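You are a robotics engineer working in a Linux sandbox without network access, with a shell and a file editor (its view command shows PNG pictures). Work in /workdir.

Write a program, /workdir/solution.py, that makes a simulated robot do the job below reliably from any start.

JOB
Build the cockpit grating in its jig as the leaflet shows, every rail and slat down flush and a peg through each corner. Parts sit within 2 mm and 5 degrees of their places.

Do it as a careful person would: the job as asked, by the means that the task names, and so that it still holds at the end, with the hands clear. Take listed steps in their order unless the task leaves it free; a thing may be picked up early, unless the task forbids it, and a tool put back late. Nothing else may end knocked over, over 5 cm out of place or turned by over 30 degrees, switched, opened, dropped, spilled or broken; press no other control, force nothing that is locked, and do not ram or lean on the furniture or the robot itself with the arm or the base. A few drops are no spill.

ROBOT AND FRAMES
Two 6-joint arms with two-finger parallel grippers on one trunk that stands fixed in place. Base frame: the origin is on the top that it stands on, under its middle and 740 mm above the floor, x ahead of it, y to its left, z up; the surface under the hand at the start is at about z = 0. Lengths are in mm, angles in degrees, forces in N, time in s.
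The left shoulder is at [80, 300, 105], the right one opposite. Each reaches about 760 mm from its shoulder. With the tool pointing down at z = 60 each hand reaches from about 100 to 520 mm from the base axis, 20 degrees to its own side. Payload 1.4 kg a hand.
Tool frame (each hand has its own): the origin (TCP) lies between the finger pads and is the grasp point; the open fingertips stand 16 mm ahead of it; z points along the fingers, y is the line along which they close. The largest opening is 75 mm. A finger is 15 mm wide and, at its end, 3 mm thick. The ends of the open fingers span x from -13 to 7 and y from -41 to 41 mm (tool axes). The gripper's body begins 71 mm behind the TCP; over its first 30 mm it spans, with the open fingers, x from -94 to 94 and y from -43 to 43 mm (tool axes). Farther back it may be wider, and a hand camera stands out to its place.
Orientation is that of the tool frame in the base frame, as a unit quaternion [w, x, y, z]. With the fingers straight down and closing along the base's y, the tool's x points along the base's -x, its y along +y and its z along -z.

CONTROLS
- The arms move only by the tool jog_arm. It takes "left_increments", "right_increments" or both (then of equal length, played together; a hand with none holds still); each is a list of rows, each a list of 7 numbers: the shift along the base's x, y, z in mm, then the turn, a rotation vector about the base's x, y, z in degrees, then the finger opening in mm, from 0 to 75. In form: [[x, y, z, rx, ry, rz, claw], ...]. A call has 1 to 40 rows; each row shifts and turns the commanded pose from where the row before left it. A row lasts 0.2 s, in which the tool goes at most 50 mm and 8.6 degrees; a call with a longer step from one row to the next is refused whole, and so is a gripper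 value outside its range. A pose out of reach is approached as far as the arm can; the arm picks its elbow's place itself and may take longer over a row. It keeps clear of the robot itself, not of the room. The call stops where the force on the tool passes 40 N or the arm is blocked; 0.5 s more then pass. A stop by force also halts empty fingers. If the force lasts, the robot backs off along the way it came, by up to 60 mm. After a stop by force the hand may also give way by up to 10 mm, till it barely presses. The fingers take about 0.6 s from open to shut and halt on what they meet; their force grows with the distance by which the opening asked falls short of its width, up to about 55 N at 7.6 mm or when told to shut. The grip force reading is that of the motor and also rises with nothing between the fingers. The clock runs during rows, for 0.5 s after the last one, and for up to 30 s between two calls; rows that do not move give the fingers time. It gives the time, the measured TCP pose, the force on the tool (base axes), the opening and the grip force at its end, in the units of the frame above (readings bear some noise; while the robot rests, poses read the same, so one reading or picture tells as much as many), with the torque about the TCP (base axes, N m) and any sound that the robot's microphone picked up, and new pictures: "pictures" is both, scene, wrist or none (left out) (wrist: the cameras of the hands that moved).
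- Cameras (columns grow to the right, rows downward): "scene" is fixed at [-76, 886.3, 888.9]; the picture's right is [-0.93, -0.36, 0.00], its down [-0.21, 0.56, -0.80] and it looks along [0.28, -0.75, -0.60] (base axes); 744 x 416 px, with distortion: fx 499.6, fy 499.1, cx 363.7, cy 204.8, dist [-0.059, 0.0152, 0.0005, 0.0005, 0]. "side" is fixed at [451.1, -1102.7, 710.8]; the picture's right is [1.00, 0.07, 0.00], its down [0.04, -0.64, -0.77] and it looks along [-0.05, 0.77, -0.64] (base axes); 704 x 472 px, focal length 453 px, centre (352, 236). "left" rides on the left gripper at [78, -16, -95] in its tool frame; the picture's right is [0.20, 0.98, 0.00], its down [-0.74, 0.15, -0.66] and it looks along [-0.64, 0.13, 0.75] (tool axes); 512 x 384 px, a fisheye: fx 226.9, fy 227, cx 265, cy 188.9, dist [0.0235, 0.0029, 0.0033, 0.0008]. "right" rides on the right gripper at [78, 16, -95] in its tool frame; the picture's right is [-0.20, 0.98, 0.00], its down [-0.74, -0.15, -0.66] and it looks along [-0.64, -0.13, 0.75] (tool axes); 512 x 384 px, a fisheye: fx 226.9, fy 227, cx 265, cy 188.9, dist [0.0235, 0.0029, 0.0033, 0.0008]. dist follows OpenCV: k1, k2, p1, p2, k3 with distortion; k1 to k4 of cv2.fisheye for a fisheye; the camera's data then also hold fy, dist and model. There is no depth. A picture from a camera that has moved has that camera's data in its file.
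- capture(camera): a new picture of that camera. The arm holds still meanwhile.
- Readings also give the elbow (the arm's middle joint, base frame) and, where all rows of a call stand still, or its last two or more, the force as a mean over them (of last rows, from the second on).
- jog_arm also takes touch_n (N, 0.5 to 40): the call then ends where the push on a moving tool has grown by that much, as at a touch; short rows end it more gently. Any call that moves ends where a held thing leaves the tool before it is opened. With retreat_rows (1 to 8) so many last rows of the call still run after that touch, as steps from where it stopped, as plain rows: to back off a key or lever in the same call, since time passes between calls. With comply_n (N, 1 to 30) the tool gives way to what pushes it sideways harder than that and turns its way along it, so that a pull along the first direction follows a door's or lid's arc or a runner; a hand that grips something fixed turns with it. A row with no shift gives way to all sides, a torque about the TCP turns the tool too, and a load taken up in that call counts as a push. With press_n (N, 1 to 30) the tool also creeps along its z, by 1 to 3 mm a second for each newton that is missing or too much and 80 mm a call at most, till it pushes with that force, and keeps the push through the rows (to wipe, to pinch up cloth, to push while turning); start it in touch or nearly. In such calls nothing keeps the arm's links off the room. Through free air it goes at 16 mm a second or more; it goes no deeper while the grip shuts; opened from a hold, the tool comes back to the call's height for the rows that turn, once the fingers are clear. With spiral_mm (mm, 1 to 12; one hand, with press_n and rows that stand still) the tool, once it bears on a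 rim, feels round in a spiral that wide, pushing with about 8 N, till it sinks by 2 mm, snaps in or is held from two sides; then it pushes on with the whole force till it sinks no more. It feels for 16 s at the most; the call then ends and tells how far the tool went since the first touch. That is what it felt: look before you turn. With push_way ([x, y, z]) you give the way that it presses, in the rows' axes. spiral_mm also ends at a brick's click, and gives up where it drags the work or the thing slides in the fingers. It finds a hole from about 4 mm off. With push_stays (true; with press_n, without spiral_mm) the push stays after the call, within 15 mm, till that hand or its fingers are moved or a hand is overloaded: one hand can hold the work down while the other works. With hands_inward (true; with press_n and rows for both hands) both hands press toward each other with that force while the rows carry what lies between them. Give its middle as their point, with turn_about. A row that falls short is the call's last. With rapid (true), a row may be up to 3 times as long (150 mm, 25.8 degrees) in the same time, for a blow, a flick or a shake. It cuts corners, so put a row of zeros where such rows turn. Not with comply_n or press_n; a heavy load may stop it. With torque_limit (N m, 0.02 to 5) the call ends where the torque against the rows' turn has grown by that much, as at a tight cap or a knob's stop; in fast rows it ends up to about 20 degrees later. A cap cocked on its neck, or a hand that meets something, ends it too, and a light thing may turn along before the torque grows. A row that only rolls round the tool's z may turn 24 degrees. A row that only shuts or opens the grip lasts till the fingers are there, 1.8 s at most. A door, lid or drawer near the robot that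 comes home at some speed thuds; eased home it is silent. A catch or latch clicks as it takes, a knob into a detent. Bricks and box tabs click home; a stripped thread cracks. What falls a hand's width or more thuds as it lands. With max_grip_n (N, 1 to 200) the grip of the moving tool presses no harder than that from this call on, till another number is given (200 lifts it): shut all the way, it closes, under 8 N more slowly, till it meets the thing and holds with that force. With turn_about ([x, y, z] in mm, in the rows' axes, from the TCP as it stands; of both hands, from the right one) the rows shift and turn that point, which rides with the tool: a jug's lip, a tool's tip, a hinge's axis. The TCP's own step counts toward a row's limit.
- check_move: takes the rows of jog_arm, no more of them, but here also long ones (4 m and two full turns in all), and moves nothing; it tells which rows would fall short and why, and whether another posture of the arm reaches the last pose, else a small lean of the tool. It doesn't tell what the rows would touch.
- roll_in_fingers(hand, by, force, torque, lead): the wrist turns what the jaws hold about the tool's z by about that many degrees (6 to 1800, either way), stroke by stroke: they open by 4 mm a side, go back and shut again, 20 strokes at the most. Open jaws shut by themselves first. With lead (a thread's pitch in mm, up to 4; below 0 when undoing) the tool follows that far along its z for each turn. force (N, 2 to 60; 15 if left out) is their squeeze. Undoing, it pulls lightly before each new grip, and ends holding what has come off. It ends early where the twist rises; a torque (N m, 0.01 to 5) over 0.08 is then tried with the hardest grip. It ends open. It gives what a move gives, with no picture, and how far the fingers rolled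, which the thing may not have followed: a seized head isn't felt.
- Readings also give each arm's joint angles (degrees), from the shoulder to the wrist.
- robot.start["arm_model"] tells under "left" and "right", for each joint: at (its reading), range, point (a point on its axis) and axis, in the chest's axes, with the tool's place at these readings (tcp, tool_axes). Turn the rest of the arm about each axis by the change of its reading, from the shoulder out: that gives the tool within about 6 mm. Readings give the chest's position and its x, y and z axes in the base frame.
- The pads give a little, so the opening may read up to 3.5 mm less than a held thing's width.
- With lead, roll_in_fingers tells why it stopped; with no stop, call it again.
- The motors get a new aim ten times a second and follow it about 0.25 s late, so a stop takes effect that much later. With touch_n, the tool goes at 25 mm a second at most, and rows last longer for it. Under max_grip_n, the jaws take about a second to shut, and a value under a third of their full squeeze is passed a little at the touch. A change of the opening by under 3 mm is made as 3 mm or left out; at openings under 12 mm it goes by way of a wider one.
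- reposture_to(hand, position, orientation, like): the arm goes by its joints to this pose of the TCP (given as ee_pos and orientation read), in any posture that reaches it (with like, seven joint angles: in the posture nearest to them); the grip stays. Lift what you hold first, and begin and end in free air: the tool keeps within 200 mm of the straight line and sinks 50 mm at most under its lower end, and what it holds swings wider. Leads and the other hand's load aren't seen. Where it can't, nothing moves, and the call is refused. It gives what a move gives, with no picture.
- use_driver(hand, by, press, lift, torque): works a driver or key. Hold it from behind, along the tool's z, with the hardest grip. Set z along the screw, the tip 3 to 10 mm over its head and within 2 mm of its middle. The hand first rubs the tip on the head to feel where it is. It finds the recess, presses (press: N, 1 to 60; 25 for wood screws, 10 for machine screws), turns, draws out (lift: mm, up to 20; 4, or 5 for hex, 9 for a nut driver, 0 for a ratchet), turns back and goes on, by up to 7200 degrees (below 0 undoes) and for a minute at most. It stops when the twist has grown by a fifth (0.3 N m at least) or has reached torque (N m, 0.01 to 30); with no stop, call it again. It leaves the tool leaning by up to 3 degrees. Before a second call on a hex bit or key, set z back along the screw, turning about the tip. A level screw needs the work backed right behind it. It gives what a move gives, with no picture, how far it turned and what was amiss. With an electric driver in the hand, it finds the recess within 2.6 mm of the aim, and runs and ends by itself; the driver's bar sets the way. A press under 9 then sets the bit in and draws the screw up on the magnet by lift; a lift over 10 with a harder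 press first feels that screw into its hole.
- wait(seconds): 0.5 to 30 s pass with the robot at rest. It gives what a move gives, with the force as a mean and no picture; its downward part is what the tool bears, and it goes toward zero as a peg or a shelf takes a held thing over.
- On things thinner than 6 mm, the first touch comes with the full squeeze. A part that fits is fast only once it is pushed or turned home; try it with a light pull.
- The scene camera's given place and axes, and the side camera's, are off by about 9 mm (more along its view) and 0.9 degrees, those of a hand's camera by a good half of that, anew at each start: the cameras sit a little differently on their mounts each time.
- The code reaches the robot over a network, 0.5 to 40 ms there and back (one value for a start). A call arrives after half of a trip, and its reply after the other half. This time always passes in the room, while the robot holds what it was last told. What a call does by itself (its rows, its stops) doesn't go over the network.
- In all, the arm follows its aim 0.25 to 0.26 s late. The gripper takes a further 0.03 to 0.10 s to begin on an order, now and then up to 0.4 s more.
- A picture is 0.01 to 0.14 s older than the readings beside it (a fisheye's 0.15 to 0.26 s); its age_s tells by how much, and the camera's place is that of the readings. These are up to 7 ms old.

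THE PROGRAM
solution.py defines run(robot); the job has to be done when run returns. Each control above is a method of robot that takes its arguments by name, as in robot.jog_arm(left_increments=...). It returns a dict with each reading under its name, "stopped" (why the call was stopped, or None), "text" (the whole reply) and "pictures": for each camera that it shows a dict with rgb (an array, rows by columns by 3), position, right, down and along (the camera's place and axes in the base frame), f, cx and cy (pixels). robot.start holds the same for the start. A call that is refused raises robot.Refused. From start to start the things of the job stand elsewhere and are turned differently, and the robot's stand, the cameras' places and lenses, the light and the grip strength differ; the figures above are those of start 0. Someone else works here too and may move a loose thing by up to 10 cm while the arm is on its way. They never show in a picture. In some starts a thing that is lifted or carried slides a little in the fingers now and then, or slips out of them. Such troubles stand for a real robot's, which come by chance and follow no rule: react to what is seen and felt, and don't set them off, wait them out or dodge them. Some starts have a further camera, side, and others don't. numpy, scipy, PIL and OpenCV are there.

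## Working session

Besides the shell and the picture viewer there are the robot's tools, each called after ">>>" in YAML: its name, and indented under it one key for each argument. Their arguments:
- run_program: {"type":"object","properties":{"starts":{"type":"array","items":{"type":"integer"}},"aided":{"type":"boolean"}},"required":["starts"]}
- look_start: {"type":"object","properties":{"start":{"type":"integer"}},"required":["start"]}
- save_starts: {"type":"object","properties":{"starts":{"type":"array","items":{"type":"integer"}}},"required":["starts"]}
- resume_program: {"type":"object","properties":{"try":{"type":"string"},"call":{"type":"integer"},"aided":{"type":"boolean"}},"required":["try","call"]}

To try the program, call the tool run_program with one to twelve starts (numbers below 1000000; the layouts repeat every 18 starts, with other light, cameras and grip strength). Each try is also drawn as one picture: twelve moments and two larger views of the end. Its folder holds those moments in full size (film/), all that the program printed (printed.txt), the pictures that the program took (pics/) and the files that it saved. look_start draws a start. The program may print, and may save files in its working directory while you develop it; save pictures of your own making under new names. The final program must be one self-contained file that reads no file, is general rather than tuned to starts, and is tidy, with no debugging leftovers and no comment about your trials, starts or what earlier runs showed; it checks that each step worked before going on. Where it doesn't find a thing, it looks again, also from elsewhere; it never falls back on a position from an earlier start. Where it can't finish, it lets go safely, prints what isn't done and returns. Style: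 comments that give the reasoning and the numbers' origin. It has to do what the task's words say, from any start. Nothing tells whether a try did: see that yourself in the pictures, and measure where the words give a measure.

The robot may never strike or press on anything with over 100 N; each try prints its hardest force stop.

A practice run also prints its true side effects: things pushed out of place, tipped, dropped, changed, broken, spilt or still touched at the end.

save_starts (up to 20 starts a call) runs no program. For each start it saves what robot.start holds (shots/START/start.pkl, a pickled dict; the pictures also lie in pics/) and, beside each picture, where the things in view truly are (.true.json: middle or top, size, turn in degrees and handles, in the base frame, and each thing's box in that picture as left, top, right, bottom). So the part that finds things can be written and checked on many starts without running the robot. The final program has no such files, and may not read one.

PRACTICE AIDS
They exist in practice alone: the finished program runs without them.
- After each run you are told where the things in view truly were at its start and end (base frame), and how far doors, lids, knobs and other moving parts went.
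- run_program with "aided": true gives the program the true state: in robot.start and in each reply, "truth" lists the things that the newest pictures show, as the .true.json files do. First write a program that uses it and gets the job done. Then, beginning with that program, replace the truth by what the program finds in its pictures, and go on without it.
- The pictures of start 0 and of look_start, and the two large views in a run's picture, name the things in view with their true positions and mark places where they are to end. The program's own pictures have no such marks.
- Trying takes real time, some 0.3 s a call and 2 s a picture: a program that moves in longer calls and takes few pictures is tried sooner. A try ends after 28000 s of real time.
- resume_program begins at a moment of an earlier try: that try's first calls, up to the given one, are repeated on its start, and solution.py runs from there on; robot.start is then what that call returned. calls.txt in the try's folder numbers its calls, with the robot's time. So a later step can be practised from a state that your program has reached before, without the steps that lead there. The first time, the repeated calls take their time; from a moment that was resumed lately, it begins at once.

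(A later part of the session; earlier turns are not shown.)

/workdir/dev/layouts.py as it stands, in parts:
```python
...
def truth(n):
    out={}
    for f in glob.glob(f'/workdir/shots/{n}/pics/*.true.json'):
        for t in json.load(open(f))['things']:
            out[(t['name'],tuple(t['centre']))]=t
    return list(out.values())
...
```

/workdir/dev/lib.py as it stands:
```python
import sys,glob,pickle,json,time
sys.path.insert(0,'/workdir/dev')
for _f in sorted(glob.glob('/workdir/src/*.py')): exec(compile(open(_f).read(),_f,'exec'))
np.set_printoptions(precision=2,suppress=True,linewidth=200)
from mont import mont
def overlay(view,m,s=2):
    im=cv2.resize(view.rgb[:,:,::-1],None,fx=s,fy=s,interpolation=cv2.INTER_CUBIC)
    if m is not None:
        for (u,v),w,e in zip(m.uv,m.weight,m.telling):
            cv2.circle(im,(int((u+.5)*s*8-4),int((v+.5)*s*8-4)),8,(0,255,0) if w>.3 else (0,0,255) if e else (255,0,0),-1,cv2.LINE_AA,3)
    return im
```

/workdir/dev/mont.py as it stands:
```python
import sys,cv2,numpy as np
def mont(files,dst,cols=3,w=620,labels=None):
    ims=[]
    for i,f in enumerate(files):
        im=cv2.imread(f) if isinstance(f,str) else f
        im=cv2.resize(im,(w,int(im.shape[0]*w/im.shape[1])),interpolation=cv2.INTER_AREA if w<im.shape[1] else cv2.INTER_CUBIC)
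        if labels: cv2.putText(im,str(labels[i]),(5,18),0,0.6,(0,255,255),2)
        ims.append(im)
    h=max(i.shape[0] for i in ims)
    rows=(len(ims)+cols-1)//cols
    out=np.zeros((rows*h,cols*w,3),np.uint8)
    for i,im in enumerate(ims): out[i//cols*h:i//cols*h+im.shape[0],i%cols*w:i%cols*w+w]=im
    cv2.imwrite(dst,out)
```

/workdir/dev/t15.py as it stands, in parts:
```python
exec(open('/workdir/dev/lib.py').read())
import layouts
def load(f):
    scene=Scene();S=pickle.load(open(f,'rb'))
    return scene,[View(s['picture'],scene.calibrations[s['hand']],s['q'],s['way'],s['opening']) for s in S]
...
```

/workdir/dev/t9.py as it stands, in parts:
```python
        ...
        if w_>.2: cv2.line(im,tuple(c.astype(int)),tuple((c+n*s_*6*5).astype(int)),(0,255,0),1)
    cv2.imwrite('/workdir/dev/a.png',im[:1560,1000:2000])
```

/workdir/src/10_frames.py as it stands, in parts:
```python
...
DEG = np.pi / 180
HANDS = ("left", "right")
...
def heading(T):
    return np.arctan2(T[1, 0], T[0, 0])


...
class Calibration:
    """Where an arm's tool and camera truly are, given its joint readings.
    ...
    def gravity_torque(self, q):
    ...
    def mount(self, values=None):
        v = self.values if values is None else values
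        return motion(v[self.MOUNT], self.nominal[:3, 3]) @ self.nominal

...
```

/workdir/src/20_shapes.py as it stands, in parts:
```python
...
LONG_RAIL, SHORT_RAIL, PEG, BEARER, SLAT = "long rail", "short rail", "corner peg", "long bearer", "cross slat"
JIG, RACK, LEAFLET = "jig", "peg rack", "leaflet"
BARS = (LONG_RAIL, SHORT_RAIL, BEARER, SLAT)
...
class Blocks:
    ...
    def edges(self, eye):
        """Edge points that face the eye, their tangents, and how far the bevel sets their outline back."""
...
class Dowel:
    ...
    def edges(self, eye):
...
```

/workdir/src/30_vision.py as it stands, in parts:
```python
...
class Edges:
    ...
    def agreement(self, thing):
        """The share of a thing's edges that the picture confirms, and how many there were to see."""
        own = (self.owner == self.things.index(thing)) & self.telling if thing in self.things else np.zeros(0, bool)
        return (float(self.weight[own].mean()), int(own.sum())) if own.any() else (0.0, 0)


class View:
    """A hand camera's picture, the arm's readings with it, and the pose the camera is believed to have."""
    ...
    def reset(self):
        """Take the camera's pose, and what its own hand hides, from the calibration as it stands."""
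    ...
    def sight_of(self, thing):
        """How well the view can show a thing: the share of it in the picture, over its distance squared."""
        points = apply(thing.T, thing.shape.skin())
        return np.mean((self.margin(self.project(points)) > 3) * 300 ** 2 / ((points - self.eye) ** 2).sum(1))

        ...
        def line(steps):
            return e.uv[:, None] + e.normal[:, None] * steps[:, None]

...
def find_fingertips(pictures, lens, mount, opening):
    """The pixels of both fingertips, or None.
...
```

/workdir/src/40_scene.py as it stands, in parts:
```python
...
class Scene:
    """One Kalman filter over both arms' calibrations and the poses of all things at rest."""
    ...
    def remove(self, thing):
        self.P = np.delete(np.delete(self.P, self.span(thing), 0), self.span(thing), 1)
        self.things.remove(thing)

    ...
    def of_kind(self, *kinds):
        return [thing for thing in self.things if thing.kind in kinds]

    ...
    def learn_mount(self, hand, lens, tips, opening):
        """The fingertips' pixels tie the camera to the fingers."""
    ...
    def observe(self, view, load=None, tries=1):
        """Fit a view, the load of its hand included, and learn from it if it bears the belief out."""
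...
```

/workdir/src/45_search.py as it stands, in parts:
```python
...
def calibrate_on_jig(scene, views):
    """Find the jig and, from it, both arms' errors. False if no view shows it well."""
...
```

>>> run_program:
  starts: [2,4,9,10,12,13,14,15,16,17]

```text
start 2: the program ran to its end; ended at 220 s after 213 calls; force stops 0; side effects: none; picture: runs/023_start2/film.png
truly, at the start (base frame, mm): long rail middle [243.0, 5.0, 10.0], turned 177.0 degrees; long rail middle [337.0, 98.0, 10.0], turned -1.0 degrees; short rail middle [220.0, -372.0, 10.0], turned 87.0 degrees; short rail middle [124.0, -491.0, 10.0], turned -114.0 degrees; corner peg middle [570.0, -390.0, 17.0], turned 109.0 degrees; corner peg middle [483.0, -545.0, 23.0], turned 165.0 degrees; corner peg middle [420.0, -667.0, 17.0], turned 91.0 degrees; long bearer middle [430.0, 174.0, 10.0], turned 1.0 degrees; long bearer middle [304.0, 235.0, 10.0], turned 11.0 degrees; long bearer middle [250.0, 342.0, 10.0], turned 159.0 degrees; cross slat middle [277.0, -412.0, 10.0], turned -85.0 degrees; cross slat middle [346.0, -355.0, 10.0], turned -101.0 degrees; cross slat middle [415.0, -364.0, 10.0], turned -98.0 degrees; cross slat middle [477.0, -383.0, 10.0], turned -81.0 degrees; cross slat middle [693.0, -439.0, 10.0], turned 105.0 degrees
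truly, at the end (base frame, mm): long rail middle [243.0, 5.0, 10.0], turned 177.0 degrees; long rail middle [337.0, 98.0, 10.0], turned -1.0 degrees; short rail middle [220.0, -372.0, 10.0], turned 87.0 degrees; short rail middle [124.0, -491.0, 10.0], turned -114.0 degrees; corner peg middle [570.0, -390.0, 17.0], turned 109.0 degrees; corner peg middle [483.0, -545.0, 23.0], turned 165.0 degrees; corner peg middle [420.0, -667.0, 17.0], turned 91.0 degrees; long bearer middle [430.0, 174.0, 10.0], turned 1.0 degrees; long bearer middle [304.0, 235.0, 10.0], turned 11.0 degrees; long bearer middle [250.0, 342.0, 10.0], turned 159.0 degrees; cross slat middle [277.0, -412.0, 10.0], turned -85.0 degrees; cross slat middle [346.0, -355.0, 10.0], turned -101.0 degrees; cross slat middle [415.0, -364.0, 10.0], turned -98.0 degrees; cross slat middle [477.0, -383.0, 10.0], turned -81.0 degrees; cross slat middle [693.0, -439.0, 10.0], turned 105.0 degrees; rim segment middle [150.0, 887.0, 10.0], turned -90.0 degrees

start 4: the program ran to its end; ended at 218 s after 213 calls; force stops 0; side effects: none; picture: runs/023_start4/film.png
truly, at the start (base frame, mm): long rail middle [253.0, -33.0, 10.0], turned 10.0 degrees; long rail middle [406.0, 44.0, 10.0], turned 1.0 degrees; short rail middle [282.0, -467.0, 10.0], turned -88.0 degrees; short rail middle [161.0, -522.0, 10.0], turned -120.0 degrees; corner peg middle [561.0, -656.0, 17.0], turned 150.0 degrees; corner peg middle [510.0, -319.0, 17.0], turned -160.0 degrees; corner peg middle [353.0, -587.0, 17.0], turned 117.0 degrees; corner peg middle [680.0, -433.0, 17.0], turned -111.0 degrees; long bearer middle [330.0, 239.0, 10.0], turned -158.0 degrees; long bearer middle [395.0, 153.0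, 10.0], turned 0.0 degrees; long bearer middle [537.0, 94.0, 10.0], turned -180.0 degrees; cross slat middle [335.0, -469.0, 10.0], turned -89.0 degrees; cross slat middle [457.0, -419.0, 10.0], turned -99.0 degrees; cross slat middle [305.0, -703.0, 10.0], turned 72.0 degrees; cross slat middle [513.0, -451.0, 10.0], turned -88.0 degrees; cross slat middle [569.0, -463.0, 10.0], turned 96.0 degrees
truly, at the end (base frame, mm): long rail middle [253.0, -33.0, 10.0], turned 10.0 degrees; long rail middle [406.0, 44.0, 10.0], turned 1.0 degrees; short rail middle [282.0, -467.0, 10.0], turned -88.0 degrees; short rail middle [161.0, -522.0, 10.0], turned -120.0 degrees; corner peg middle [561.0, -656.0, 17.0], turned 150.0 degrees; corner peg middle [510.0, -319.0, 17.0], turned -160.0 degrees; corner peg middle [353.0, -587.0, 17.0], turned 117.0 degrees; corner peg middle [680.0, -433.0, 17.0], turned -111.0 degrees; long bearer middle [330.0, 239.0, 10.0], turned -158.0 degrees; long bearer middle [395.0, 153.0, 10.0], turned 0.0 degrees; long bearer middle [537.0, 94.0, 10.0], turned -180.0 degrees; cross slat middle [335.0, -469.0, 10.0], turned -89.0 degrees; cross slat middle [457.0, -419.0, 10.0], turned -99.0 degrees; cross slat middle [305.0, -703.0, 10.0], turned 72.0 degrees; cross slat middle [513.0, -451.0, 10.0], turned -88.0 degrees; cross slat middle [569.0, -463.0, 10.0], turned 96.0 degrees

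start 9: the program ran to its end; ended at 221 s after 213 calls; force stops 0; side effects: none; picture: runs/023_start9/film.png
truly, at the start (base frame, mm): long rail middle [360.0, -86.0, 10.0], turned -6.0 degrees; long rail middle [371.0, 5.0, 10.0], turned -1.0 degrees; short rail middle [174.0, -376.0, 10.0], turned -106.0 degrees; short rail middle [269.0, -468.0, 10.0], turned 99.0 degrees; corner peg middle [491.0, -563.0, 17.0], turned -80.0 degrees; corner peg middle [317.0, -694.0, 17.0], turned 84.0 degrees; corner peg middle [524.0, -483.0, 17.0], turned 125.0 degrees; corner peg middle [339.0, -560.0, 17.0], turned 15.0 degrees; long bearer middle [395.0, 52.0, 10.0], turned 0.0 degrees; long bearer middle [384.0, 94.0, 10.0], turned 3.0 degrees; long bearer middle [408.0, 230.0, 10.0], turned 169.0 degrees; cross slat middle [375.0, -469.0, 10.0], turned -92.0 degrees; cross slat middle [428.0, -496.0, 10.0], turned -94.0 degrees; cross slat middle [646.0, -606.0, 10.0], turned 164.0 degrees; cross slat middle [430.0, -727.0, 10.0], turned 168.0 degrees; cross slat middle [663.0, -532.0, 10.0], turned 10.0 degrees
truly, at the end (base frame, mm): long rail middle [360.0, -86.0, 10.0], turned -6.0 degrees; long rail middle [371.0, 5.0, 10.0], turned -1.0 degrees; short rail middle [174.0, -376.0, 10.0], turned -106.0 degrees; short rail middle [269.0, -468.0, 10.0], turned 99.0 degrees; corner peg middle [491.0, -563.0, 17.0], turned -80.0 degrees; corner peg middle [317.0, -694.0, 17.0], turned 84.0 degrees; corner peg middle [524.0, -483.0, 17.0], turned 125.0 degrees; corner peg middle [339.0, -560.0, 17.0], turned 15.0 degrees; long bearer middle [395.0, 52.0, 10.0], turned 0.0 degrees; long bearer middle [384.0, 94.0, 10.0], turned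 3.0 degrees; long bearer middle [408.0, 230.0, 10.0], turned 169.0 degrees; cross slat middle [375.0, -469.0, 10.0], turned -92.0 degrees; cross slat middle [428.0, -496.0, 10.0], turned -94.0 degrees; cross slat middle [646.0, -606.0, 10.0], turned 164.0 degrees; cross slat middle [430.0, -727.0, 10.0], turned 168.0 degrees; cross slat middle [663.0, -532.0, 10.0], turned 10.0 degrees

start 10: the program ran to its end; ended at 219 s after 213 calls; force stops 0; side effects: none; picture: runs/023_start10/film.png
truly, at the start (base frame, mm): long rail middle [417.0, 353.0, 10.0], turned -178.0 degrees; long rail middle [266.0, 441.0, 10.0], turned 172.0 degrees; short rail middle [146.0, 59.0, 10.0], turned -97.0 degrees; short rail middle [250.0, -11.0, 10.0], turned 110.0 degrees; corner peg middle [559.0, -316.0, 17.0], turned -140.0 degrees; corner peg middle [580.0, -249.0, 17.0], turned 72.0 degrees; corner peg middle [409.0, -52.0, 17.0], turned -93.0 degrees; corner peg middle [403.0, -268.0, 17.0], turned 69.0 degrees; long bearer middle [389.0, 514.0, 10.0], turned 2.0 degrees; long bearer middle [400.0, 571.0, 10.0], turned 6.0 degrees; long bearer middle [483.0, 714.0, 10.0], turned -47.0 degrees; cross slat middle [354.0, -39.0, 10.0], turned -75.0 degrees; cross slat middle [688.0, -106.0, 10.0], turned 126.0 degrees; cross slat middle [462.0, -24.0, 10.0], turned -96.0 degrees; cross slat middle [528.0, -39.0, 10.0], turned -91.0 degrees; cross slat middle [565.0, -45.0, 10.0], turned -90.0 degrees
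truly, at the end (base frame, mm): long rail middle [417.0, 353.0, 10.0], turned -178.0 degrees; long rail middle [266.0, 441.0, 10.0], turned 172.0 degrees; short rail middle [146.0, 59.0, 10.0], turned -97.0 degrees; short rail middle [250.0, -11.0, 10.0], turned 110.0 degrees; corner peg middle [559.0, -316.0, 17.0], turned -140.0 degrees; corner peg middle [580.0, -249.0, 17.0], turned 72.0 degrees; corner peg middle [409.0, -52.0, 17.0], turned -93.0 degrees; corner peg middle [403.0, -268.0, 17.0], turned 69.0 degrees; long bearer middle [389.0, 514.0, 10.0], turned 2.0 degrees; long bearer middle [400.0, 571.0, 10.0], turned 6.0 degrees; long bearer middle [483.0, 714.0, 10.0], turned -47.0 degrees; cross slat middle [354.0, -39.0, 10.0], turned -75.0 degrees; cross slat middle [688.0, -106.0, 10.0], turned 126.0 degrees; cross slat middle [462.0, -24.0, 10.0], turned -96.0 degrees; cross slat middle [528.0, -39.0, 10.0], turned -91.0 degrees; cross slat middle [565.0, -45.0, 10.0], turned -90.0 degrees

start 12: the program ran to its end; ended at 219 s after 213 calls; force stops 0; side effects: none; picture: runs/023_start12/film.png
truly, at the start (base frame, mm): long rail middle [357.0, -25.0, 10.0], turned 173.0 degrees; long rail middle [395.0, 44.0, 10.0], turned 0.0 degrees; short rail middle [139.0, -524.0, 10.0], turned -160.0 degrees; short rail middle [313.0, -459.0, 10.0], turned 90.0 degrees; corner peg middle [374.0, -328.0, 17.0], turned -37.0 degrees; corner peg middle [238.0, -384.0, 17.0], turned 79.0 degrees; corner peg middle [667.0, -527.0, 17.0], turned 132.0 degrees; corner peg middle [417.0, -383.0, 17.0], turned 118.0 degrees; long bearer middle [413.0, 115.0, 10.0], turned -4.0 degrees; long bearer middle [270.0, 315.0, 10.0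], turned -25.0 degrees; long bearer middle [357.0, 204.0, 10.0], turned 0.0 degrees; cross slat middle [368.0, -441.0, 10.0], turned -94.0 degrees; cross slat middle [467.0, -388.0, 11.0], turned 81.0 degrees; cross slat middle [538.0, -693.0, 10.0], turned -180.0 degrees; cross slat middle [515.0, -445.0, 10.0], turned -90.0 degrees; cross slat middle [587.0, -465.0, 10.0], turned -78.0 degrees
truly, at the end (base frame, mm): long rail middle [357.0, -25.0, 10.0], turned 173.0 degrees; long rail middle [395.0, 44.0, 10.0], turned 0.0 degrees; short rail middle [139.0, -524.0, 10.0], turned -160.0 degrees; short rail middle [313.0, -459.0, 10.0], turned 90.0 degrees; corner peg middle [374.0, -328.0, 17.0], turned -37.0 degrees; corner peg middle [238.0, -384.0, 17.0], turned 79.0 degrees; corner peg middle [667.0, -527.0, 17.0], turned 132.0 degrees; corner peg middle [417.0, -383.0, 17.0], turned 118.0 degrees; long bearer middle [413.0, 115.0, 10.0], turned -4.0 degrees; long bearer middle [270.0, 315.0, 10.0], turned -25.0 degrees; long bearer middle [357.0, 204.0, 10.0], turned 0.0 degrees; cross slat middle [368.0, -441.0, 10.0], turned -94.0 degrees; cross slat middle [467.0, -388.0, 11.0], turned 81.0 degrees; cross slat middle [538.0, -693.0, 10.0], turned -180.0 degrees; cross slat middle [515.0, -445.0, 10.0], turned -90.0 degrees; cross slat middle [587.0, -465.0, 10.0], turned -78.0 degrees

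start 13: the program ran to its end; ended at 225 s after 213 calls; force stops 0; side effects: none; picture: runs/023_start13/film.png
truly, at the start (base frame, mm): long rail middle [361.0, -59.0, 10.0], turned -179.0 degrees; long rail middle [383.0, 7.0, 10.0], turned 0.0 degrees; short rail middle [91.0, -533.0, 10.0], turned 10.0 degrees; short rail middle [275.0, -532.0, 10.0], turned 63.0 degrees; corner peg middle [611.0, -561.0, 17.0], turned 89.0 degrees; corner peg middle [266.0, -728.0, 17.0], turned -18.0 degrees; corner peg middle [535.0, -368.0, 17.0], turned -64.0 degrees; corner peg middle [363.0, -384.0, 17.0], turned 19.0 degrees; long bearer middle [426.0, 56.0, 10.0], turned -2.0 degrees; long bearer middle [441.0, 129.0, 10.0], turned 1.0 degrees; long bearer middle [345.0, 207.0, 10.0], turned -161.0 degrees; cross slat middle [589.0, -782.0, 10.0], turned -43.0 degrees; cross slat middle [411.0, -494.0, 10.0], turned -95.0 degrees; cross slat middle [468.0, -508.0, 10.0], turned -96.0 degrees; cross slat middle [516.0, -479.0, 10.0], turned -91.0 degrees; cross slat middle [565.0, -495.0, 10.0], turned -90.0 degrees
truly, at the end (base frame, mm): long rail middle [361.0, -59.0, 10.0], turned -179.0 degrees; long rail middle [383.0, 7.0, 10.0], turned 0.0 degrees; short rail middle [91.0, -533.0, 10.0], turned 10.0 degrees; short rail middle [275.0, -532.0, 10.0], turned 63.0 degrees; corner peg middle [611.0, -561.0, 17.0], turned 89.0 degrees; corner peg middle [266.0, -728.0, 17.0], turned -18.0 degrees; corner peg middle [535.0, -368.0, 17.0], turned -64.0 degrees; corner peg middle [363.0, -384.0, 17.0], turned 19.0 degrees; long bearer middle [426.0, 56.0, 10.0], turned -2.0 degrees; long bearer middle [441.0, 129.0, 10.0], turned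 1.0 degrees; long bearer middle [345.0, 207.0, 10.0], turned -161.0 degrees; cross slat middle [589.0, -782.0, 10.0], turned -43.0 degrees; cross slat middle [411.0, -494.0, 10.0], turned -95.0 degrees; cross slat middle [468.0, -508.0, 10.0], turned -96.0 degrees; cross slat middle [516.0, -479.0, 10.0], turned -91.0 degrees; cross slat middle [565.0, -495.0, 10.0], turned -90.0 degrees

start 14: the program ran to its end; ended at 222 s after 213 calls; force stops 0; side effects: none; picture: runs/023_start14/film.png
truly, at the start (base frame, mm): long rail middle [392.0, -20.0, 10.0], turned -174.0 degrees; long rail middle [402.0, 56.0, 10.0], turned 180.0 degrees; short rail middle [244.0, -429.0, 10.0], turned -92.0 degrees; short rail middle [324.0, -426.0, 10.0], turned 85.0 degrees; corner peg middle [611.0, -582.0, 17.0], turned -22.0 degrees; corner peg middle [235.0, -575.0, 17.0], turned 88.0 degrees; corner peg middle [569.0, -419.0, 17.0], turned 104.0 degrees; corner peg middle [443.0, -530.0, 17.0], turned 32.0 degrees; long bearer middle [374.0, 134.0, 10.0], turned 4.0 degrees; long bearer middle [395.0, 338.0, 10.0], turned 169.0 degrees; long bearer middle [429.0, 220.0, 10.0], turned -1.0 degrees; cross slat middle [150.0, -370.0, 10.0], turned 79.0 degrees; cross slat middle [395.0, -455.0, 10.0], turned -96.0 degrees; cross slat middle [384.0, -699.0, 10.0], turned -5.0 degrees; cross slat middle [504.0, -401.0, 10.0], turned 90.0 degrees; cross slat middle [685.0, -505.0, 10.0], turned -169.0 degrees
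truly, at the end (base frame, mm): long rail middle [392.0, -20.0, 10.0], turned -174.0 degrees; long rail middle [402.0, 56.0, 10.0], turned 180.0 degrees; short rail middle [244.0, -429.0, 10.0], turned -92.0 degrees; short rail middle [324.0, -426.0, 10.0], turned 85.0 degrees; corner peg middle [611.0, -582.0, 17.0], turned -22.0 degrees; corner peg middle [235.0, -575.0, 17.0], turned 88.0 degrees; corner peg middle [569.0, -419.0, 17.0], turned 104.0 degrees; corner peg middle [443.0, -530.0, 17.0], turned 32.0 degrees; long bearer middle [374.0, 134.0, 10.0], turned 4.0 degrees; long bearer middle [395.0, 338.0, 10.0], turned 169.0 degrees; long bearer middle [429.0, 220.0, 10.0], turned -1.0 degrees; cross slat middle [150.0, -370.0, 10.0], turned 79.0 degrees; cross slat middle [395.0, -455.0, 10.0], turned -96.0 degrees; cross slat middle [384.0, -699.0, 10.0], turned -5.0 degrees; cross slat middle [504.0, -401.0, 10.0], turned 90.0 degrees; cross slat middle [685.0, -505.0, 10.0], turned -169.0 degrees

start 15: the program ran to its end; ended at 218 s after 213 calls; force stops 0; side effects: none; picture: runs/023_start15/film.png
truly, at the start (base frame, mm): long rail middle [380.0, 75.0, 10.0], turned 175.0 degrees; long rail middle [354.0, 158.0, 10.0], turned -1.0 degrees; short rail middle [247.0, -352.0, 10.0], turned -90.0 degrees; short rail middle [307.0, -371.0, 10.0], turned 92.0 degrees; corner peg middle [695.0, -340.0, 17.0], turned -149.0 degrees; corner peg middle [527.0, -534.0, 17.0], turned 171.0 degrees; corner peg middle [663.0, -410.0, 17.0], turned -38.0 degrees; corner peg middle [518.0, -219.0, 17.0], turned 105.0 degrees; long bearer middle [358.0, 209.0, 10.0], turned 0.0 degrees; long bearer middle [368.0, 265.0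, 10.0], turned -8.0 degrees; long bearer middle [524.0, 367.0, 10.0], turned 9.0 degrees; cross slat middle [175.0, -286.0, 10.0], turned 108.0 degrees; cross slat middle [388.0, -309.0, 10.0], turned 98.0 degrees; cross slat middle [438.0, -344.0, 10.0], turned -89.0 degrees; cross slat middle [487.0, -357.0, 10.0], turned 89.0 degrees; cross slat middle [568.0, -358.0, 10.0], turned -99.0 degrees
truly, at the end (base frame, mm): long rail middle [380.0, 75.0, 10.0], turned 175.0 degrees; long rail middle [354.0, 158.0, 10.0], turned -1.0 degrees; short rail middle [247.0, -352.0, 10.0], turned -90.0 degrees; short rail middle [307.0, -371.0, 10.0], turned 92.0 degrees; corner peg middle [695.0, -340.0, 17.0], turned -149.0 degrees; corner peg middle [527.0, -534.0, 17.0], turned 171.0 degrees; corner peg middle [663.0, -410.0, 17.0], turned -38.0 degrees; corner peg middle [518.0, -219.0, 17.0], turned 105.0 degrees; long bearer middle [358.0, 209.0, 10.0], turned 0.0 degrees; long bearer middle [368.0, 265.0, 10.0], turned -8.0 degrees; long bearer middle [524.0, 367.0, 10.0], turned 9.0 degrees; cross slat middle [175.0, -286.0, 10.0], turned 108.0 degrees; cross slat middle [388.0, -309.0, 10.0], turned 98.0 degrees; cross slat middle [438.0, -344.0, 10.0], turned -89.0 degrees; cross slat middle [487.0, -357.0, 10.0], turned 89.0 degrees; cross slat middle [568.0, -358.0, 10.0], turned -99.0 degrees

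start 16: the program ran to its end; ended at 224 s after 213 calls; force stops 0; side effects: none; picture: runs/023_start16/film.png
truly, at the start (base frame, mm): long rail middle [361.0, -26.0, 10.0], turned -175.0 degrees; long rail middle [394.0, 48.0, 10.0], turned 0.0 degrees; short rail middle [254.0, -457.0, 10.0], turned -89.0 degrees; short rail middle [338.0, -458.0, 10.0], turned 87.0 degrees; corner peg middle [587.0, -472.0, 17.0], turned 38.0 degrees; corner peg middle [335.0, -643.0, 17.0], turned 96.0 degrees; corner peg middle [518.0, -338.0, 17.0], turned -32.0 degrees; corner peg middle [458.0, -533.0, 17.0], turned -171.0 degrees; long bearer middle [417.0, 99.0, 10.0], turned 0.0 degrees; long bearer middle [416.0, 173.0, 10.0], turned 17.0 degrees; long bearer middle [488.0, 301.0, 10.0], turned 167.0 degrees; cross slat middle [464.0, -707.0, 10.0], turned -34.0 degrees; cross slat middle [177.0, -371.0, 10.0], turned 99.0 degrees; cross slat middle [431.0, -423.0, 10.0], turned 59.0 degrees; cross slat middle [530.0, -462.0, 10.0], turned 89.0 degrees; cross slat middle [662.0, -527.0, 10.0], turned -117.0 degrees
truly, at the end (base frame, mm): long rail middle [361.0, -26.0, 10.0], turned -175.0 degrees; long rail middle [394.0, 48.0, 10.0], turned 0.0 degrees; short rail middle [254.0, -457.0, 10.0], turned -89.0 degrees; short rail middle [338.0, -458.0, 10.0], turned 87.0 degrees; corner peg middle [587.0, -472.0, 17.0], turned 38.0 degrees; corner peg middle [335.0, -643.0, 17.0], turned 96.0 degrees; corner peg middle [518.0, -338.0, 17.0], turned -32.0 degrees; corner peg middle [458.0, -533.0, 17.0], turned -171.0 degrees; long bearer middle [417.0, 99.0, 10.0], turned 0.0 degrees; long bearer middle [416.0, 173.0, 10.0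], turned 17.0 degrees; long bearer middle [488.0, 301.0, 10.0], turned 167.0 degrees; cross slat middle [464.0, -707.0, 10.0], turned -34.0 degrees; cross slat middle [177.0, -371.0, 10.0], turned 99.0 degrees; cross slat middle [431.0, -423.0, 10.0], turned 59.0 degrees; cross slat middle [530.0, -462.0, 10.0], turned 89.0 degrees; cross slat middle [662.0, -527.0, 10.0], turned -117.0 degrees

start 17: the program ran to its end; ended at 224 s after 213 calls; force stops 0; side effects: none; picture: runs/023_start17/film.png
truly, at the start (base frame, mm): long rail middle [383.0, -29.0, 10.0], turned 175.0 degrees; long rail middle [399.0, 53.0, 10.0], turned -1.0 degrees; short rail middle [119.0, -512.0, 10.0], turned -20.0 degrees; short rail middle [290.0, -422.0, 10.0], turned 94.0 degrees; corner peg middle [313.0, -680.0, 17.0], turned -60.0 degrees; corner peg middle [652.0, -518.0, 17.0], turned -87.0 degrees; corner peg middle [355.0, -733.0, 17.0], turned 83.0 degrees; corner peg middle [349.0, -532.0, 17.0], turned 114.0 degrees; long bearer middle [273.0, 116.0, 10.0], turned 1.0 degrees; long bearer middle [395.0, 153.0, 10.0], turned 0.0 degrees; long bearer middle [321.0, 235.0, 10.0], turned -8.0 degrees; cross slat middle [399.0, -400.0, 10.0], turned -95.0 degrees; cross slat middle [434.0, -642.0, 10.0], turned -4.0 degrees; cross slat middle [456.0, -446.0, 10.0], turned -82.0 degrees; cross slat middle [613.0, -648.0, 10.0], turned 98.0 degrees; cross slat middle [655.0, -430.0, 10.0], turned -18.0 degrees
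truly, at the end (base frame, mm): long rail middle [383.0, -29.0, 10.0], turned 175.0 degrees; long rail middle [399.0, 53.0, 10.0], turned -1.0 degrees; short rail middle [119.0, -512.0, 10.0], turned -20.0 degrees; short rail middle [290.0, -422.0, 10.0], turned 94.0 degrees; corner peg middle [313.0, -680.0, 17.0], turned -60.0 degrees; corner peg middle [652.0, -518.0, 17.0], turned -87.0 degrees; corner peg middle [355.0, -733.0, 17.0], turned 83.0 degrees; corner peg middle [349.0, -532.0, 17.0], turned 114.0 degrees; long bearer middle [273.0, 116.0, 10.0], turned 1.0 degrees; long bearer middle [395.0, 153.0, 10.0], turned 0.0 degrees; long bearer middle [321.0, 235.0, 10.0], turned -8.0 degrees; cross slat middle [399.0, -400.0, 10.0], turned -95.0 degrees; cross slat middle [434.0, -642.0, 10.0], turned -4.0 degrees; cross slat middle [456.0, -446.0, 10.0], turned -82.0 degrees; cross slat middle [613.0, -648.0, 10.0], turned 98.0 degrees; cross slat middle [655.0, -430.0, 10.0], turned -18.0 degrees
```

```bash
cd /workdir
cat > /tmp/f2.py <<'E'
exec(open('/workdir/dev/lib.py').read())
L={f:pickle.load(open(f,'rb')) for f in sorted(glob.glob(f'/workdir/runs/023_start*/log.pkl'))}
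W,H=300,170
im=np.full((H*6,W*6,3),255,np.uint8)
for n,(f,log) in enumerate(list(L.items())[:2]):
  for i,r in enumerate((230,400,620)):
    E=[e for e in log if isinstance(e[1],tuple) and e[1][0]==r]
    lag=np.array([(e[4]-e[5])*e[6] for e in E])/DEG
    for j in range(6):
        x0,y0=j*W,(n*3+i)*H
        for v in (-1,-.5,0,.5,1): cv2.line(im,(x0,int(y0+H/2-v*60)),(x0+W-10,int(y0+H/2-v*60)),(200,200,200) if v else (100,100,100))
        for k,v in enumerate(lag[:,j]): cv2.circle(im,(x0+5+k*6,int(y0+H/2-v*60)),2,(255,0,0) if k<36 else (0,150,0) if k<44 else (0,0,255),-1)
        cv2.putText(im,f'{f[18:26]} r{r} j{j}',(x0+5,y0+12),0,.4,(0,0,0))
cv2.imwrite('/workdir/dev/a.png',im)
for r in (230,400,620):
  print(r,Calibration('right').gravity_torque([e for e in log if isinstance(e[1],tuple) and e[1][0]==r][0][5])+Calibration.MEAN_TORQUE)
  for f,log in L.items():
    E=[e for e in log if isinstance(e[1],tuple) and e[1][0]==r]
    lag=np.array([(e[4]-e[5])*e[6] for e in E])/DEG;s=E[0][6]
    up,dn=lag[13:18].mean(0),lag[31:36].mean(0)
    print('  ',f[18:26],'f',(up-dn)/2,'bias',s*(up+dn)/2)
E
python /tmp/f2.py
```

```text
230 [ 5.22  5.27  0.02 -0.  ]
   start10/ f [0.15 0.48 0.54 0.36 0.19 0.24] bias [-0.04 -0.12  0.25 -0.34 -0.01 -0.02]
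   start12/ f [0.05 0.62 0.5  0.31 0.36 0.35] bias [-0.13 -0.06  0.08 -0.18  0.03  0.09]
   start13/ f [0.17 0.5  0.5  0.35 0.34 0.32] bias [-0.13 -0.03  0.07 -0.15 -0.03  0.08]
   start14/ f [0.16 0.39 0.47 0.35 0.29 0.23] bias [ 0.02  0.04 -0.17  0.04 -0.04 -0.07]
   start15/ f [0.06 0.45 0.64 0.44 0.17 0.32] bias [ 0.08  0.04 -0.12 -0.05  0.02 -0.07]
   start16/ f [0.18 0.48 0.5  0.29 0.4  0.3 ] bias [ 0.03 -0.39  0.09  0.   -0.07 -0.15]
   start17/ f [0.17 0.49 0.52 0.37 0.34 0.27] bias [-0.06 -0.24  0.23 -0.24  0.04 -0.04]
   start2/l f [0.04 0.39 0.39 0.12 0.44 0.42] bias [-0.18 -0.28  0.21  0.    0.08  0.24]
   start4/l f [0.31 0.45 0.53 0.31 0.43 0.15] bias [-0.07  0.2  -0.23  0.04  0.06  0.15]
   start9/l f [0.2  0.6  0.56 0.33 0.26 0.31] bias [-0.01 -0.14  0.16 -0.12  0.06  0.03]
400 [8.64 5.68 0.43 0.01]
   start10/ f [0.2  0.57 0.39 0.41 0.26 0.27] bias [-0.01  0.03 -0.13  0.01  0.1  -0.09]
   start12/ f [0.21 0.65 0.42 0.3  0.21 0.13] bias [-0.02  0.1   0.13 -0.46 -0.07  0.09]
   start13/ f [0.19 0.63 0.4  0.3  0.37 0.21] bias [-0.08 -0.14  0.15 -0.15  0.04  0.  ]
   start14/ f [0.19 0.66 0.45 0.39 0.19 0.23] bias [ 0.04  0.03 -0.15 -0.04 -0.16 -0.16]
   start15/ f [0.2  0.59 0.39 0.35 0.14 0.16] bias [ 0.14  0.16 -0.32  0.12 -0.09 -0.14]
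   start16/ f [0.17 0.66 0.4  0.24 0.4  0.26] bias [ 0.05 -0.24  0.04 -0.06  0.01 -0.03]
   start17/ f [0.2  0.69 0.44 0.34 0.43 0.19] bias [-0.   -0.06 -0.11 -0.1   0.03  0.  ]
   start2/l f [0.16 0.63 0.33 0.22 0.41 0.26] bias [ 0.   -0.29  0.18 -0.08 -0.08  0.02]
   start4/l f [0.25 0.73 0.64 0.46 0.31 0.2 ] bias [ 0.03  0.03 -0.29  0.09 -0.09  0.04]
   start9/l f [0.17 0.57 0.23 0.14 0.32 0.23] bias [ 0.11 -0.06 -0.09  0.02 -0.13 -0.12]
620 [12.45  6.56  1.31 -0.01]
   start10/ f [0.21 0.88 0.22 0.15 0.18 0.24] bias [-0.02 -0.19  0.25 -0.39  0.12 -0.2 ]
   start12/ f [0.22 0.94 0.24 0.17 0.29 0.23] bias [-0.02 -0.1   0.09 -0.25  0.04 -0.11]
   start13/ f [0.2  0.93 0.4  0.28 0.28 0.26] bias [-0.06 -0.05  0.09 -0.3   0.15 -0.08]
   start14/ f [0.23 0.96 0.46 0.22 0.14 0.24] bias [ 0.09 -0.17 -0.    0.02 -0.14 -0.04]
   start15/ f [0.16 0.91 0.62 0.59 0.26 0.21] bias [ 0.11 -0.05 -0.3   0.08 -0.13 -0.06]
   start16/ f [0.21 0.88 0.34 0.28 0.26 0.33] bias [ 0.04 -0.25  0.02 -0.01 -0.02 -0.04]
   start17/ f [0.23 0.91 0.4  0.26 0.2  0.25] bias [-0.   -0.15  0.11 -0.28 -0.04 -0.02]
   start2/l f [0.22 0.86 0.29 0.13 0.24 0.22] bias [-0.16 -0.32  0.4  -0.37  0.26  0.03]
   start4/l f [0.23 0.89 0.46 0.38 0.49 0.23] bias [-0.02  0.04 -0.55  0.42  0.02  0.12]
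   start9/l f [0.11 0.85 0.18 0.14 0.19 0.33] bias [-0.02 -0.36  0.29 -0.15  0.11 -0.02]
```

View /workdir/dev/a.png

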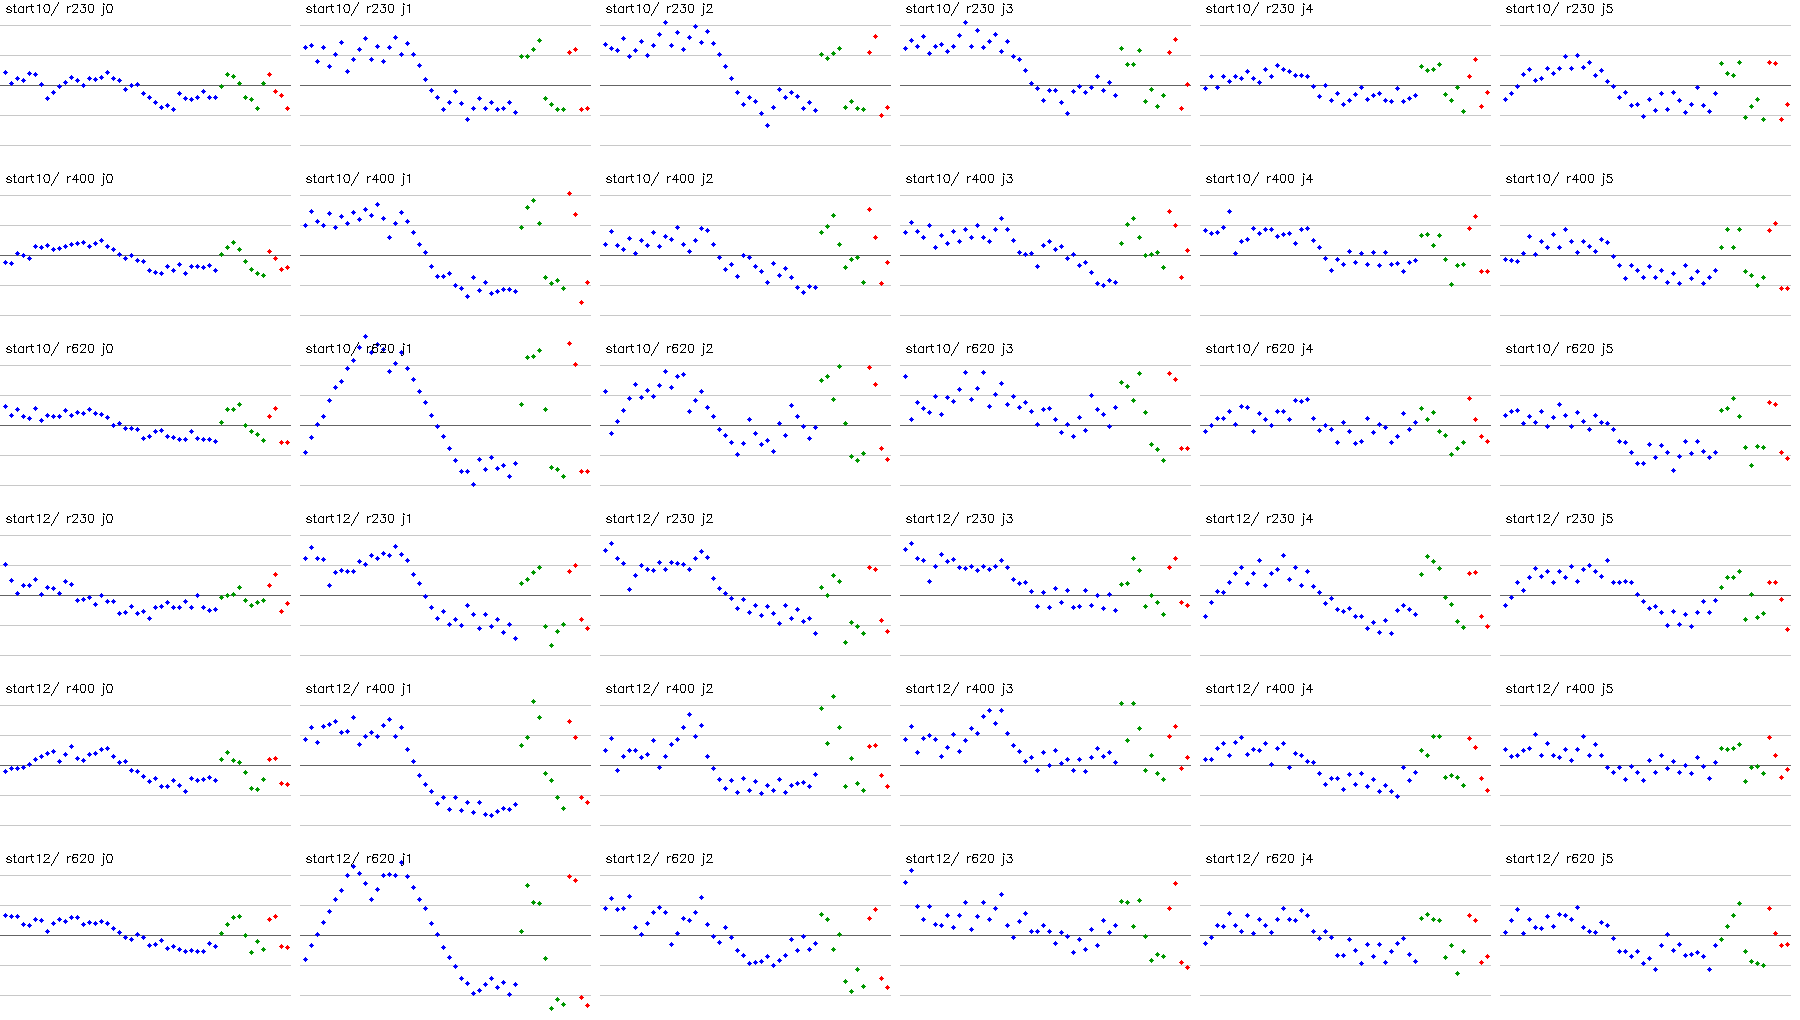

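```bash
cd /workdir
cat > dev/t15.py <<'E'
exec(open('/workdir/dev/lib.py').read())
import layouts
def load(n):
    f=sorted(glob.glob(f'/workdir/runs/02[23]_start{n}/survey.pkl'))[-1]
    scene=Scene();S=pickle.load(open(f,'rb'))
    return scene,[View(s['picture'],scene.calibrations[s['hand']],s['q'],s['way'],s['opening']) for s in S]
def boot(scene,views):
    for h in HANDS:
        own=[v for v in views if v.calibration.hand==h and v.opening>70];c=scene.calibrations[h]
        tips=find_fingertips([v.rgb for v in own],own[0].lens,c.mount(),own[0].opening)
        if tips is not None: scene.learn_mount(h,own[0].lens,tips,own[0].opening)
        else: print('NO TIPS',h)
    views[:]=[v for v in views if v.opening<70]
    for v in views: v.reset()
    t=time.time();calibrate_on_jig(scene,views);jig,=scene.of_kind(JIG)
    for v in sorted(views,key=lambda v:-v.sight_of(jig)): scene.observe(v,tries=2)
    for v in views: v.reset()
    print('jig',jig.T[:2,3],round(heading(jig.T)/DEG,1),['%.2f'%v.edges.agreement(jig)[0] for v in views if v.edges and v.edges.agreement(jig)[1]>50],round(time.time()-t))
    return jig
def compare(scene,n):
    T=layouts.truth(n);left=[t for t in scene.things if t.kind in (*BARS,PEG)];ds=[]
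    for t in T:
        c=[k for k in left if k.kind==t['name'] and np.linalg.norm(k.centre-t['centre'])<30]
        if not c: print('  MISSING',t['name'],t['centre'],t['yaw']);continue
        k=min(c,key=lambda k:np.linalg.norm(k.centre-t['centre']));left.remove(k);ds.append(k.centre-t['centre'])
        per=360 if 'rail' in k.kind else 180
        d=(heading(k.T)/DEG-t['yaw']+per/2)%per-per/2
        if k.T[2,2]<.9 or k.kind!=PEG and abs(d)>3: print('  WRONG',t['name'],t['centre'],t['yaw'],round(d),k.T[2,2].round(2))
    for k in left: print('  EXTRA',k.kind,k.centre)
    print('  shift',np.mean(ds,0),'sd',np.std(ds,0),[(k.kind,k.T[:3,3].round()) for k in scene.of_kind(RACK,LEAFLET)])
if __name__=='__main__':
  for n in map(int,sys.argv[1:]):
    print('start',n,end=' ');scene,views=load(n);jig=boot(scene,views)
    pickle.dump((scene.P,{h:c.values for h,c in scene.calibrations.items()},jig.T),open(f'/workdir/dev/boot_{n}.pkl','wb'))
E
(python dev/t15.py 0 1 2 3 4 5 6 7 8 > /tmp/o1 2>&1 &  python dev/t15.py 9 10 12 13 14 15 16 17 > /tmp/o2 2>&1; wait); cat /tmp/o1 /tmp/o2
```

```text
start 0 jig [ 387.68 -190.88] -0.3 ['0.91', '0.89', '0.93', '0.74', '0.88', '0.75', '0.92', '0.91', '0.92', '0.88', '0.81'] 9
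start 1 jig [ 393.33 -191.69] -0.5 ['0.90', '0.85', '0.91', '0.75', '0.73', '0.70', '0.79', '0.86', '0.91', '0.84', '0.75'] 8
start 2 jig [ 345.11 -143.08] -0.3 ['0.68', '0.91', '0.85', '0.84', '0.70', '0.73', '0.81', '0.77', '0.89', '0.82', '0.80', '0.76'] 12
start 3 jig [ 397.36 -192.01] -0.2 ['0.81', '0.87', '0.90', '0.74', '0.87', '0.88', '0.87', '0.84', '0.86', '0.86', '0.80'] 10
start 4 jig [ 386.37 -191.54] -0.6 ['0.90', '0.92', '0.92', '0.75', '0.93', '0.82', '0.91', '0.92', '0.92', '0.86', '0.85'] 9
start 5 jig [ 389.81 -193.95] -0.4 ['0.88', '0.88', '0.88', '0.71', '0.90', '0.72', '0.79', '0.90', '0.90', '0.85', '0.80'] 9
start 6 jig [ 397.9  -289.78] -0.0 ['0.72', '0.51', '0.66', '0.44', '0.72', '0.85', '0.74', '0.69', '0.75', '0.81'] 9
start 7 jig [ 391.03 -188.8 ] 0.3 ['0.93', '0.91', '0.85', '0.69', '0.59', '0.90', '0.88', '0.91', '0.92', '0.91', '0.87', '0.79'] 7
start 8 jig [ 284.83 -188.76] 0.3 ['0.93', '0.82', '0.73', '0.66', '0.71', '0.71', '0.79', '0.88', '0.71', '0.82', '0.79', '0.78'] 5
start 9 jig [ 389.91 -241.73] -0.5 ['0.77', '0.81', '0.70', '0.58', '0.84', '0.63', '0.84', '0.89', '0.91', '0.84', '0.78'] 7
start 10 jig [382.84 208.84] 0.1 ['0.70', '0.88', '0.70', '0.79', '0.88', '0.72', '0.76', '0.82', '0.82', '0.87', '0.81', '0.80'] 8
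start 12 jig [ 394.23 -194.41] -0.5 ['0.89', '0.91', '0.92', '0.77', '0.92', '0.88', '0.92', '0.90', '0.92', '0.87', '0.82'] 10
start 13 jig [ 404.92 -233.02] 0.8 ['0.88', '0.87', '0.84', '0.77', '0.88', '0.90', '0.81', '0.93', '0.93', '0.87', '0.88'] 11
start 14 jig [ 384.93 -188.88] 0.3 ['0.91', '0.90', '0.93', '0.75', '0.78', '0.82', '0.72', '0.86', '0.88', '0.91', '0.85', '0.79'] 10
start 15 jig [395.64 -85.97] 0.2 ['0.88', '0.92', '0.92', '0.85', '0.91', '0.89', '0.91', '0.90', '0.81', '0.75'] 7
start 16 jig [ 389.63 -190.  ] -0.1 ['0.86', '0.90', '0.87', '0.62', '0.86', '0.58', '0.90', '0.91', '0.92', '0.87', '0.81'] 9
start 17 jig [ 399.17 -188.55] 0.5 ['0.88', '0.87', '0.92', '0.73', '0.65', '0.79', '0.94', '0.79', '0.89', '0.93', '0.85', '0.79'] 9
```

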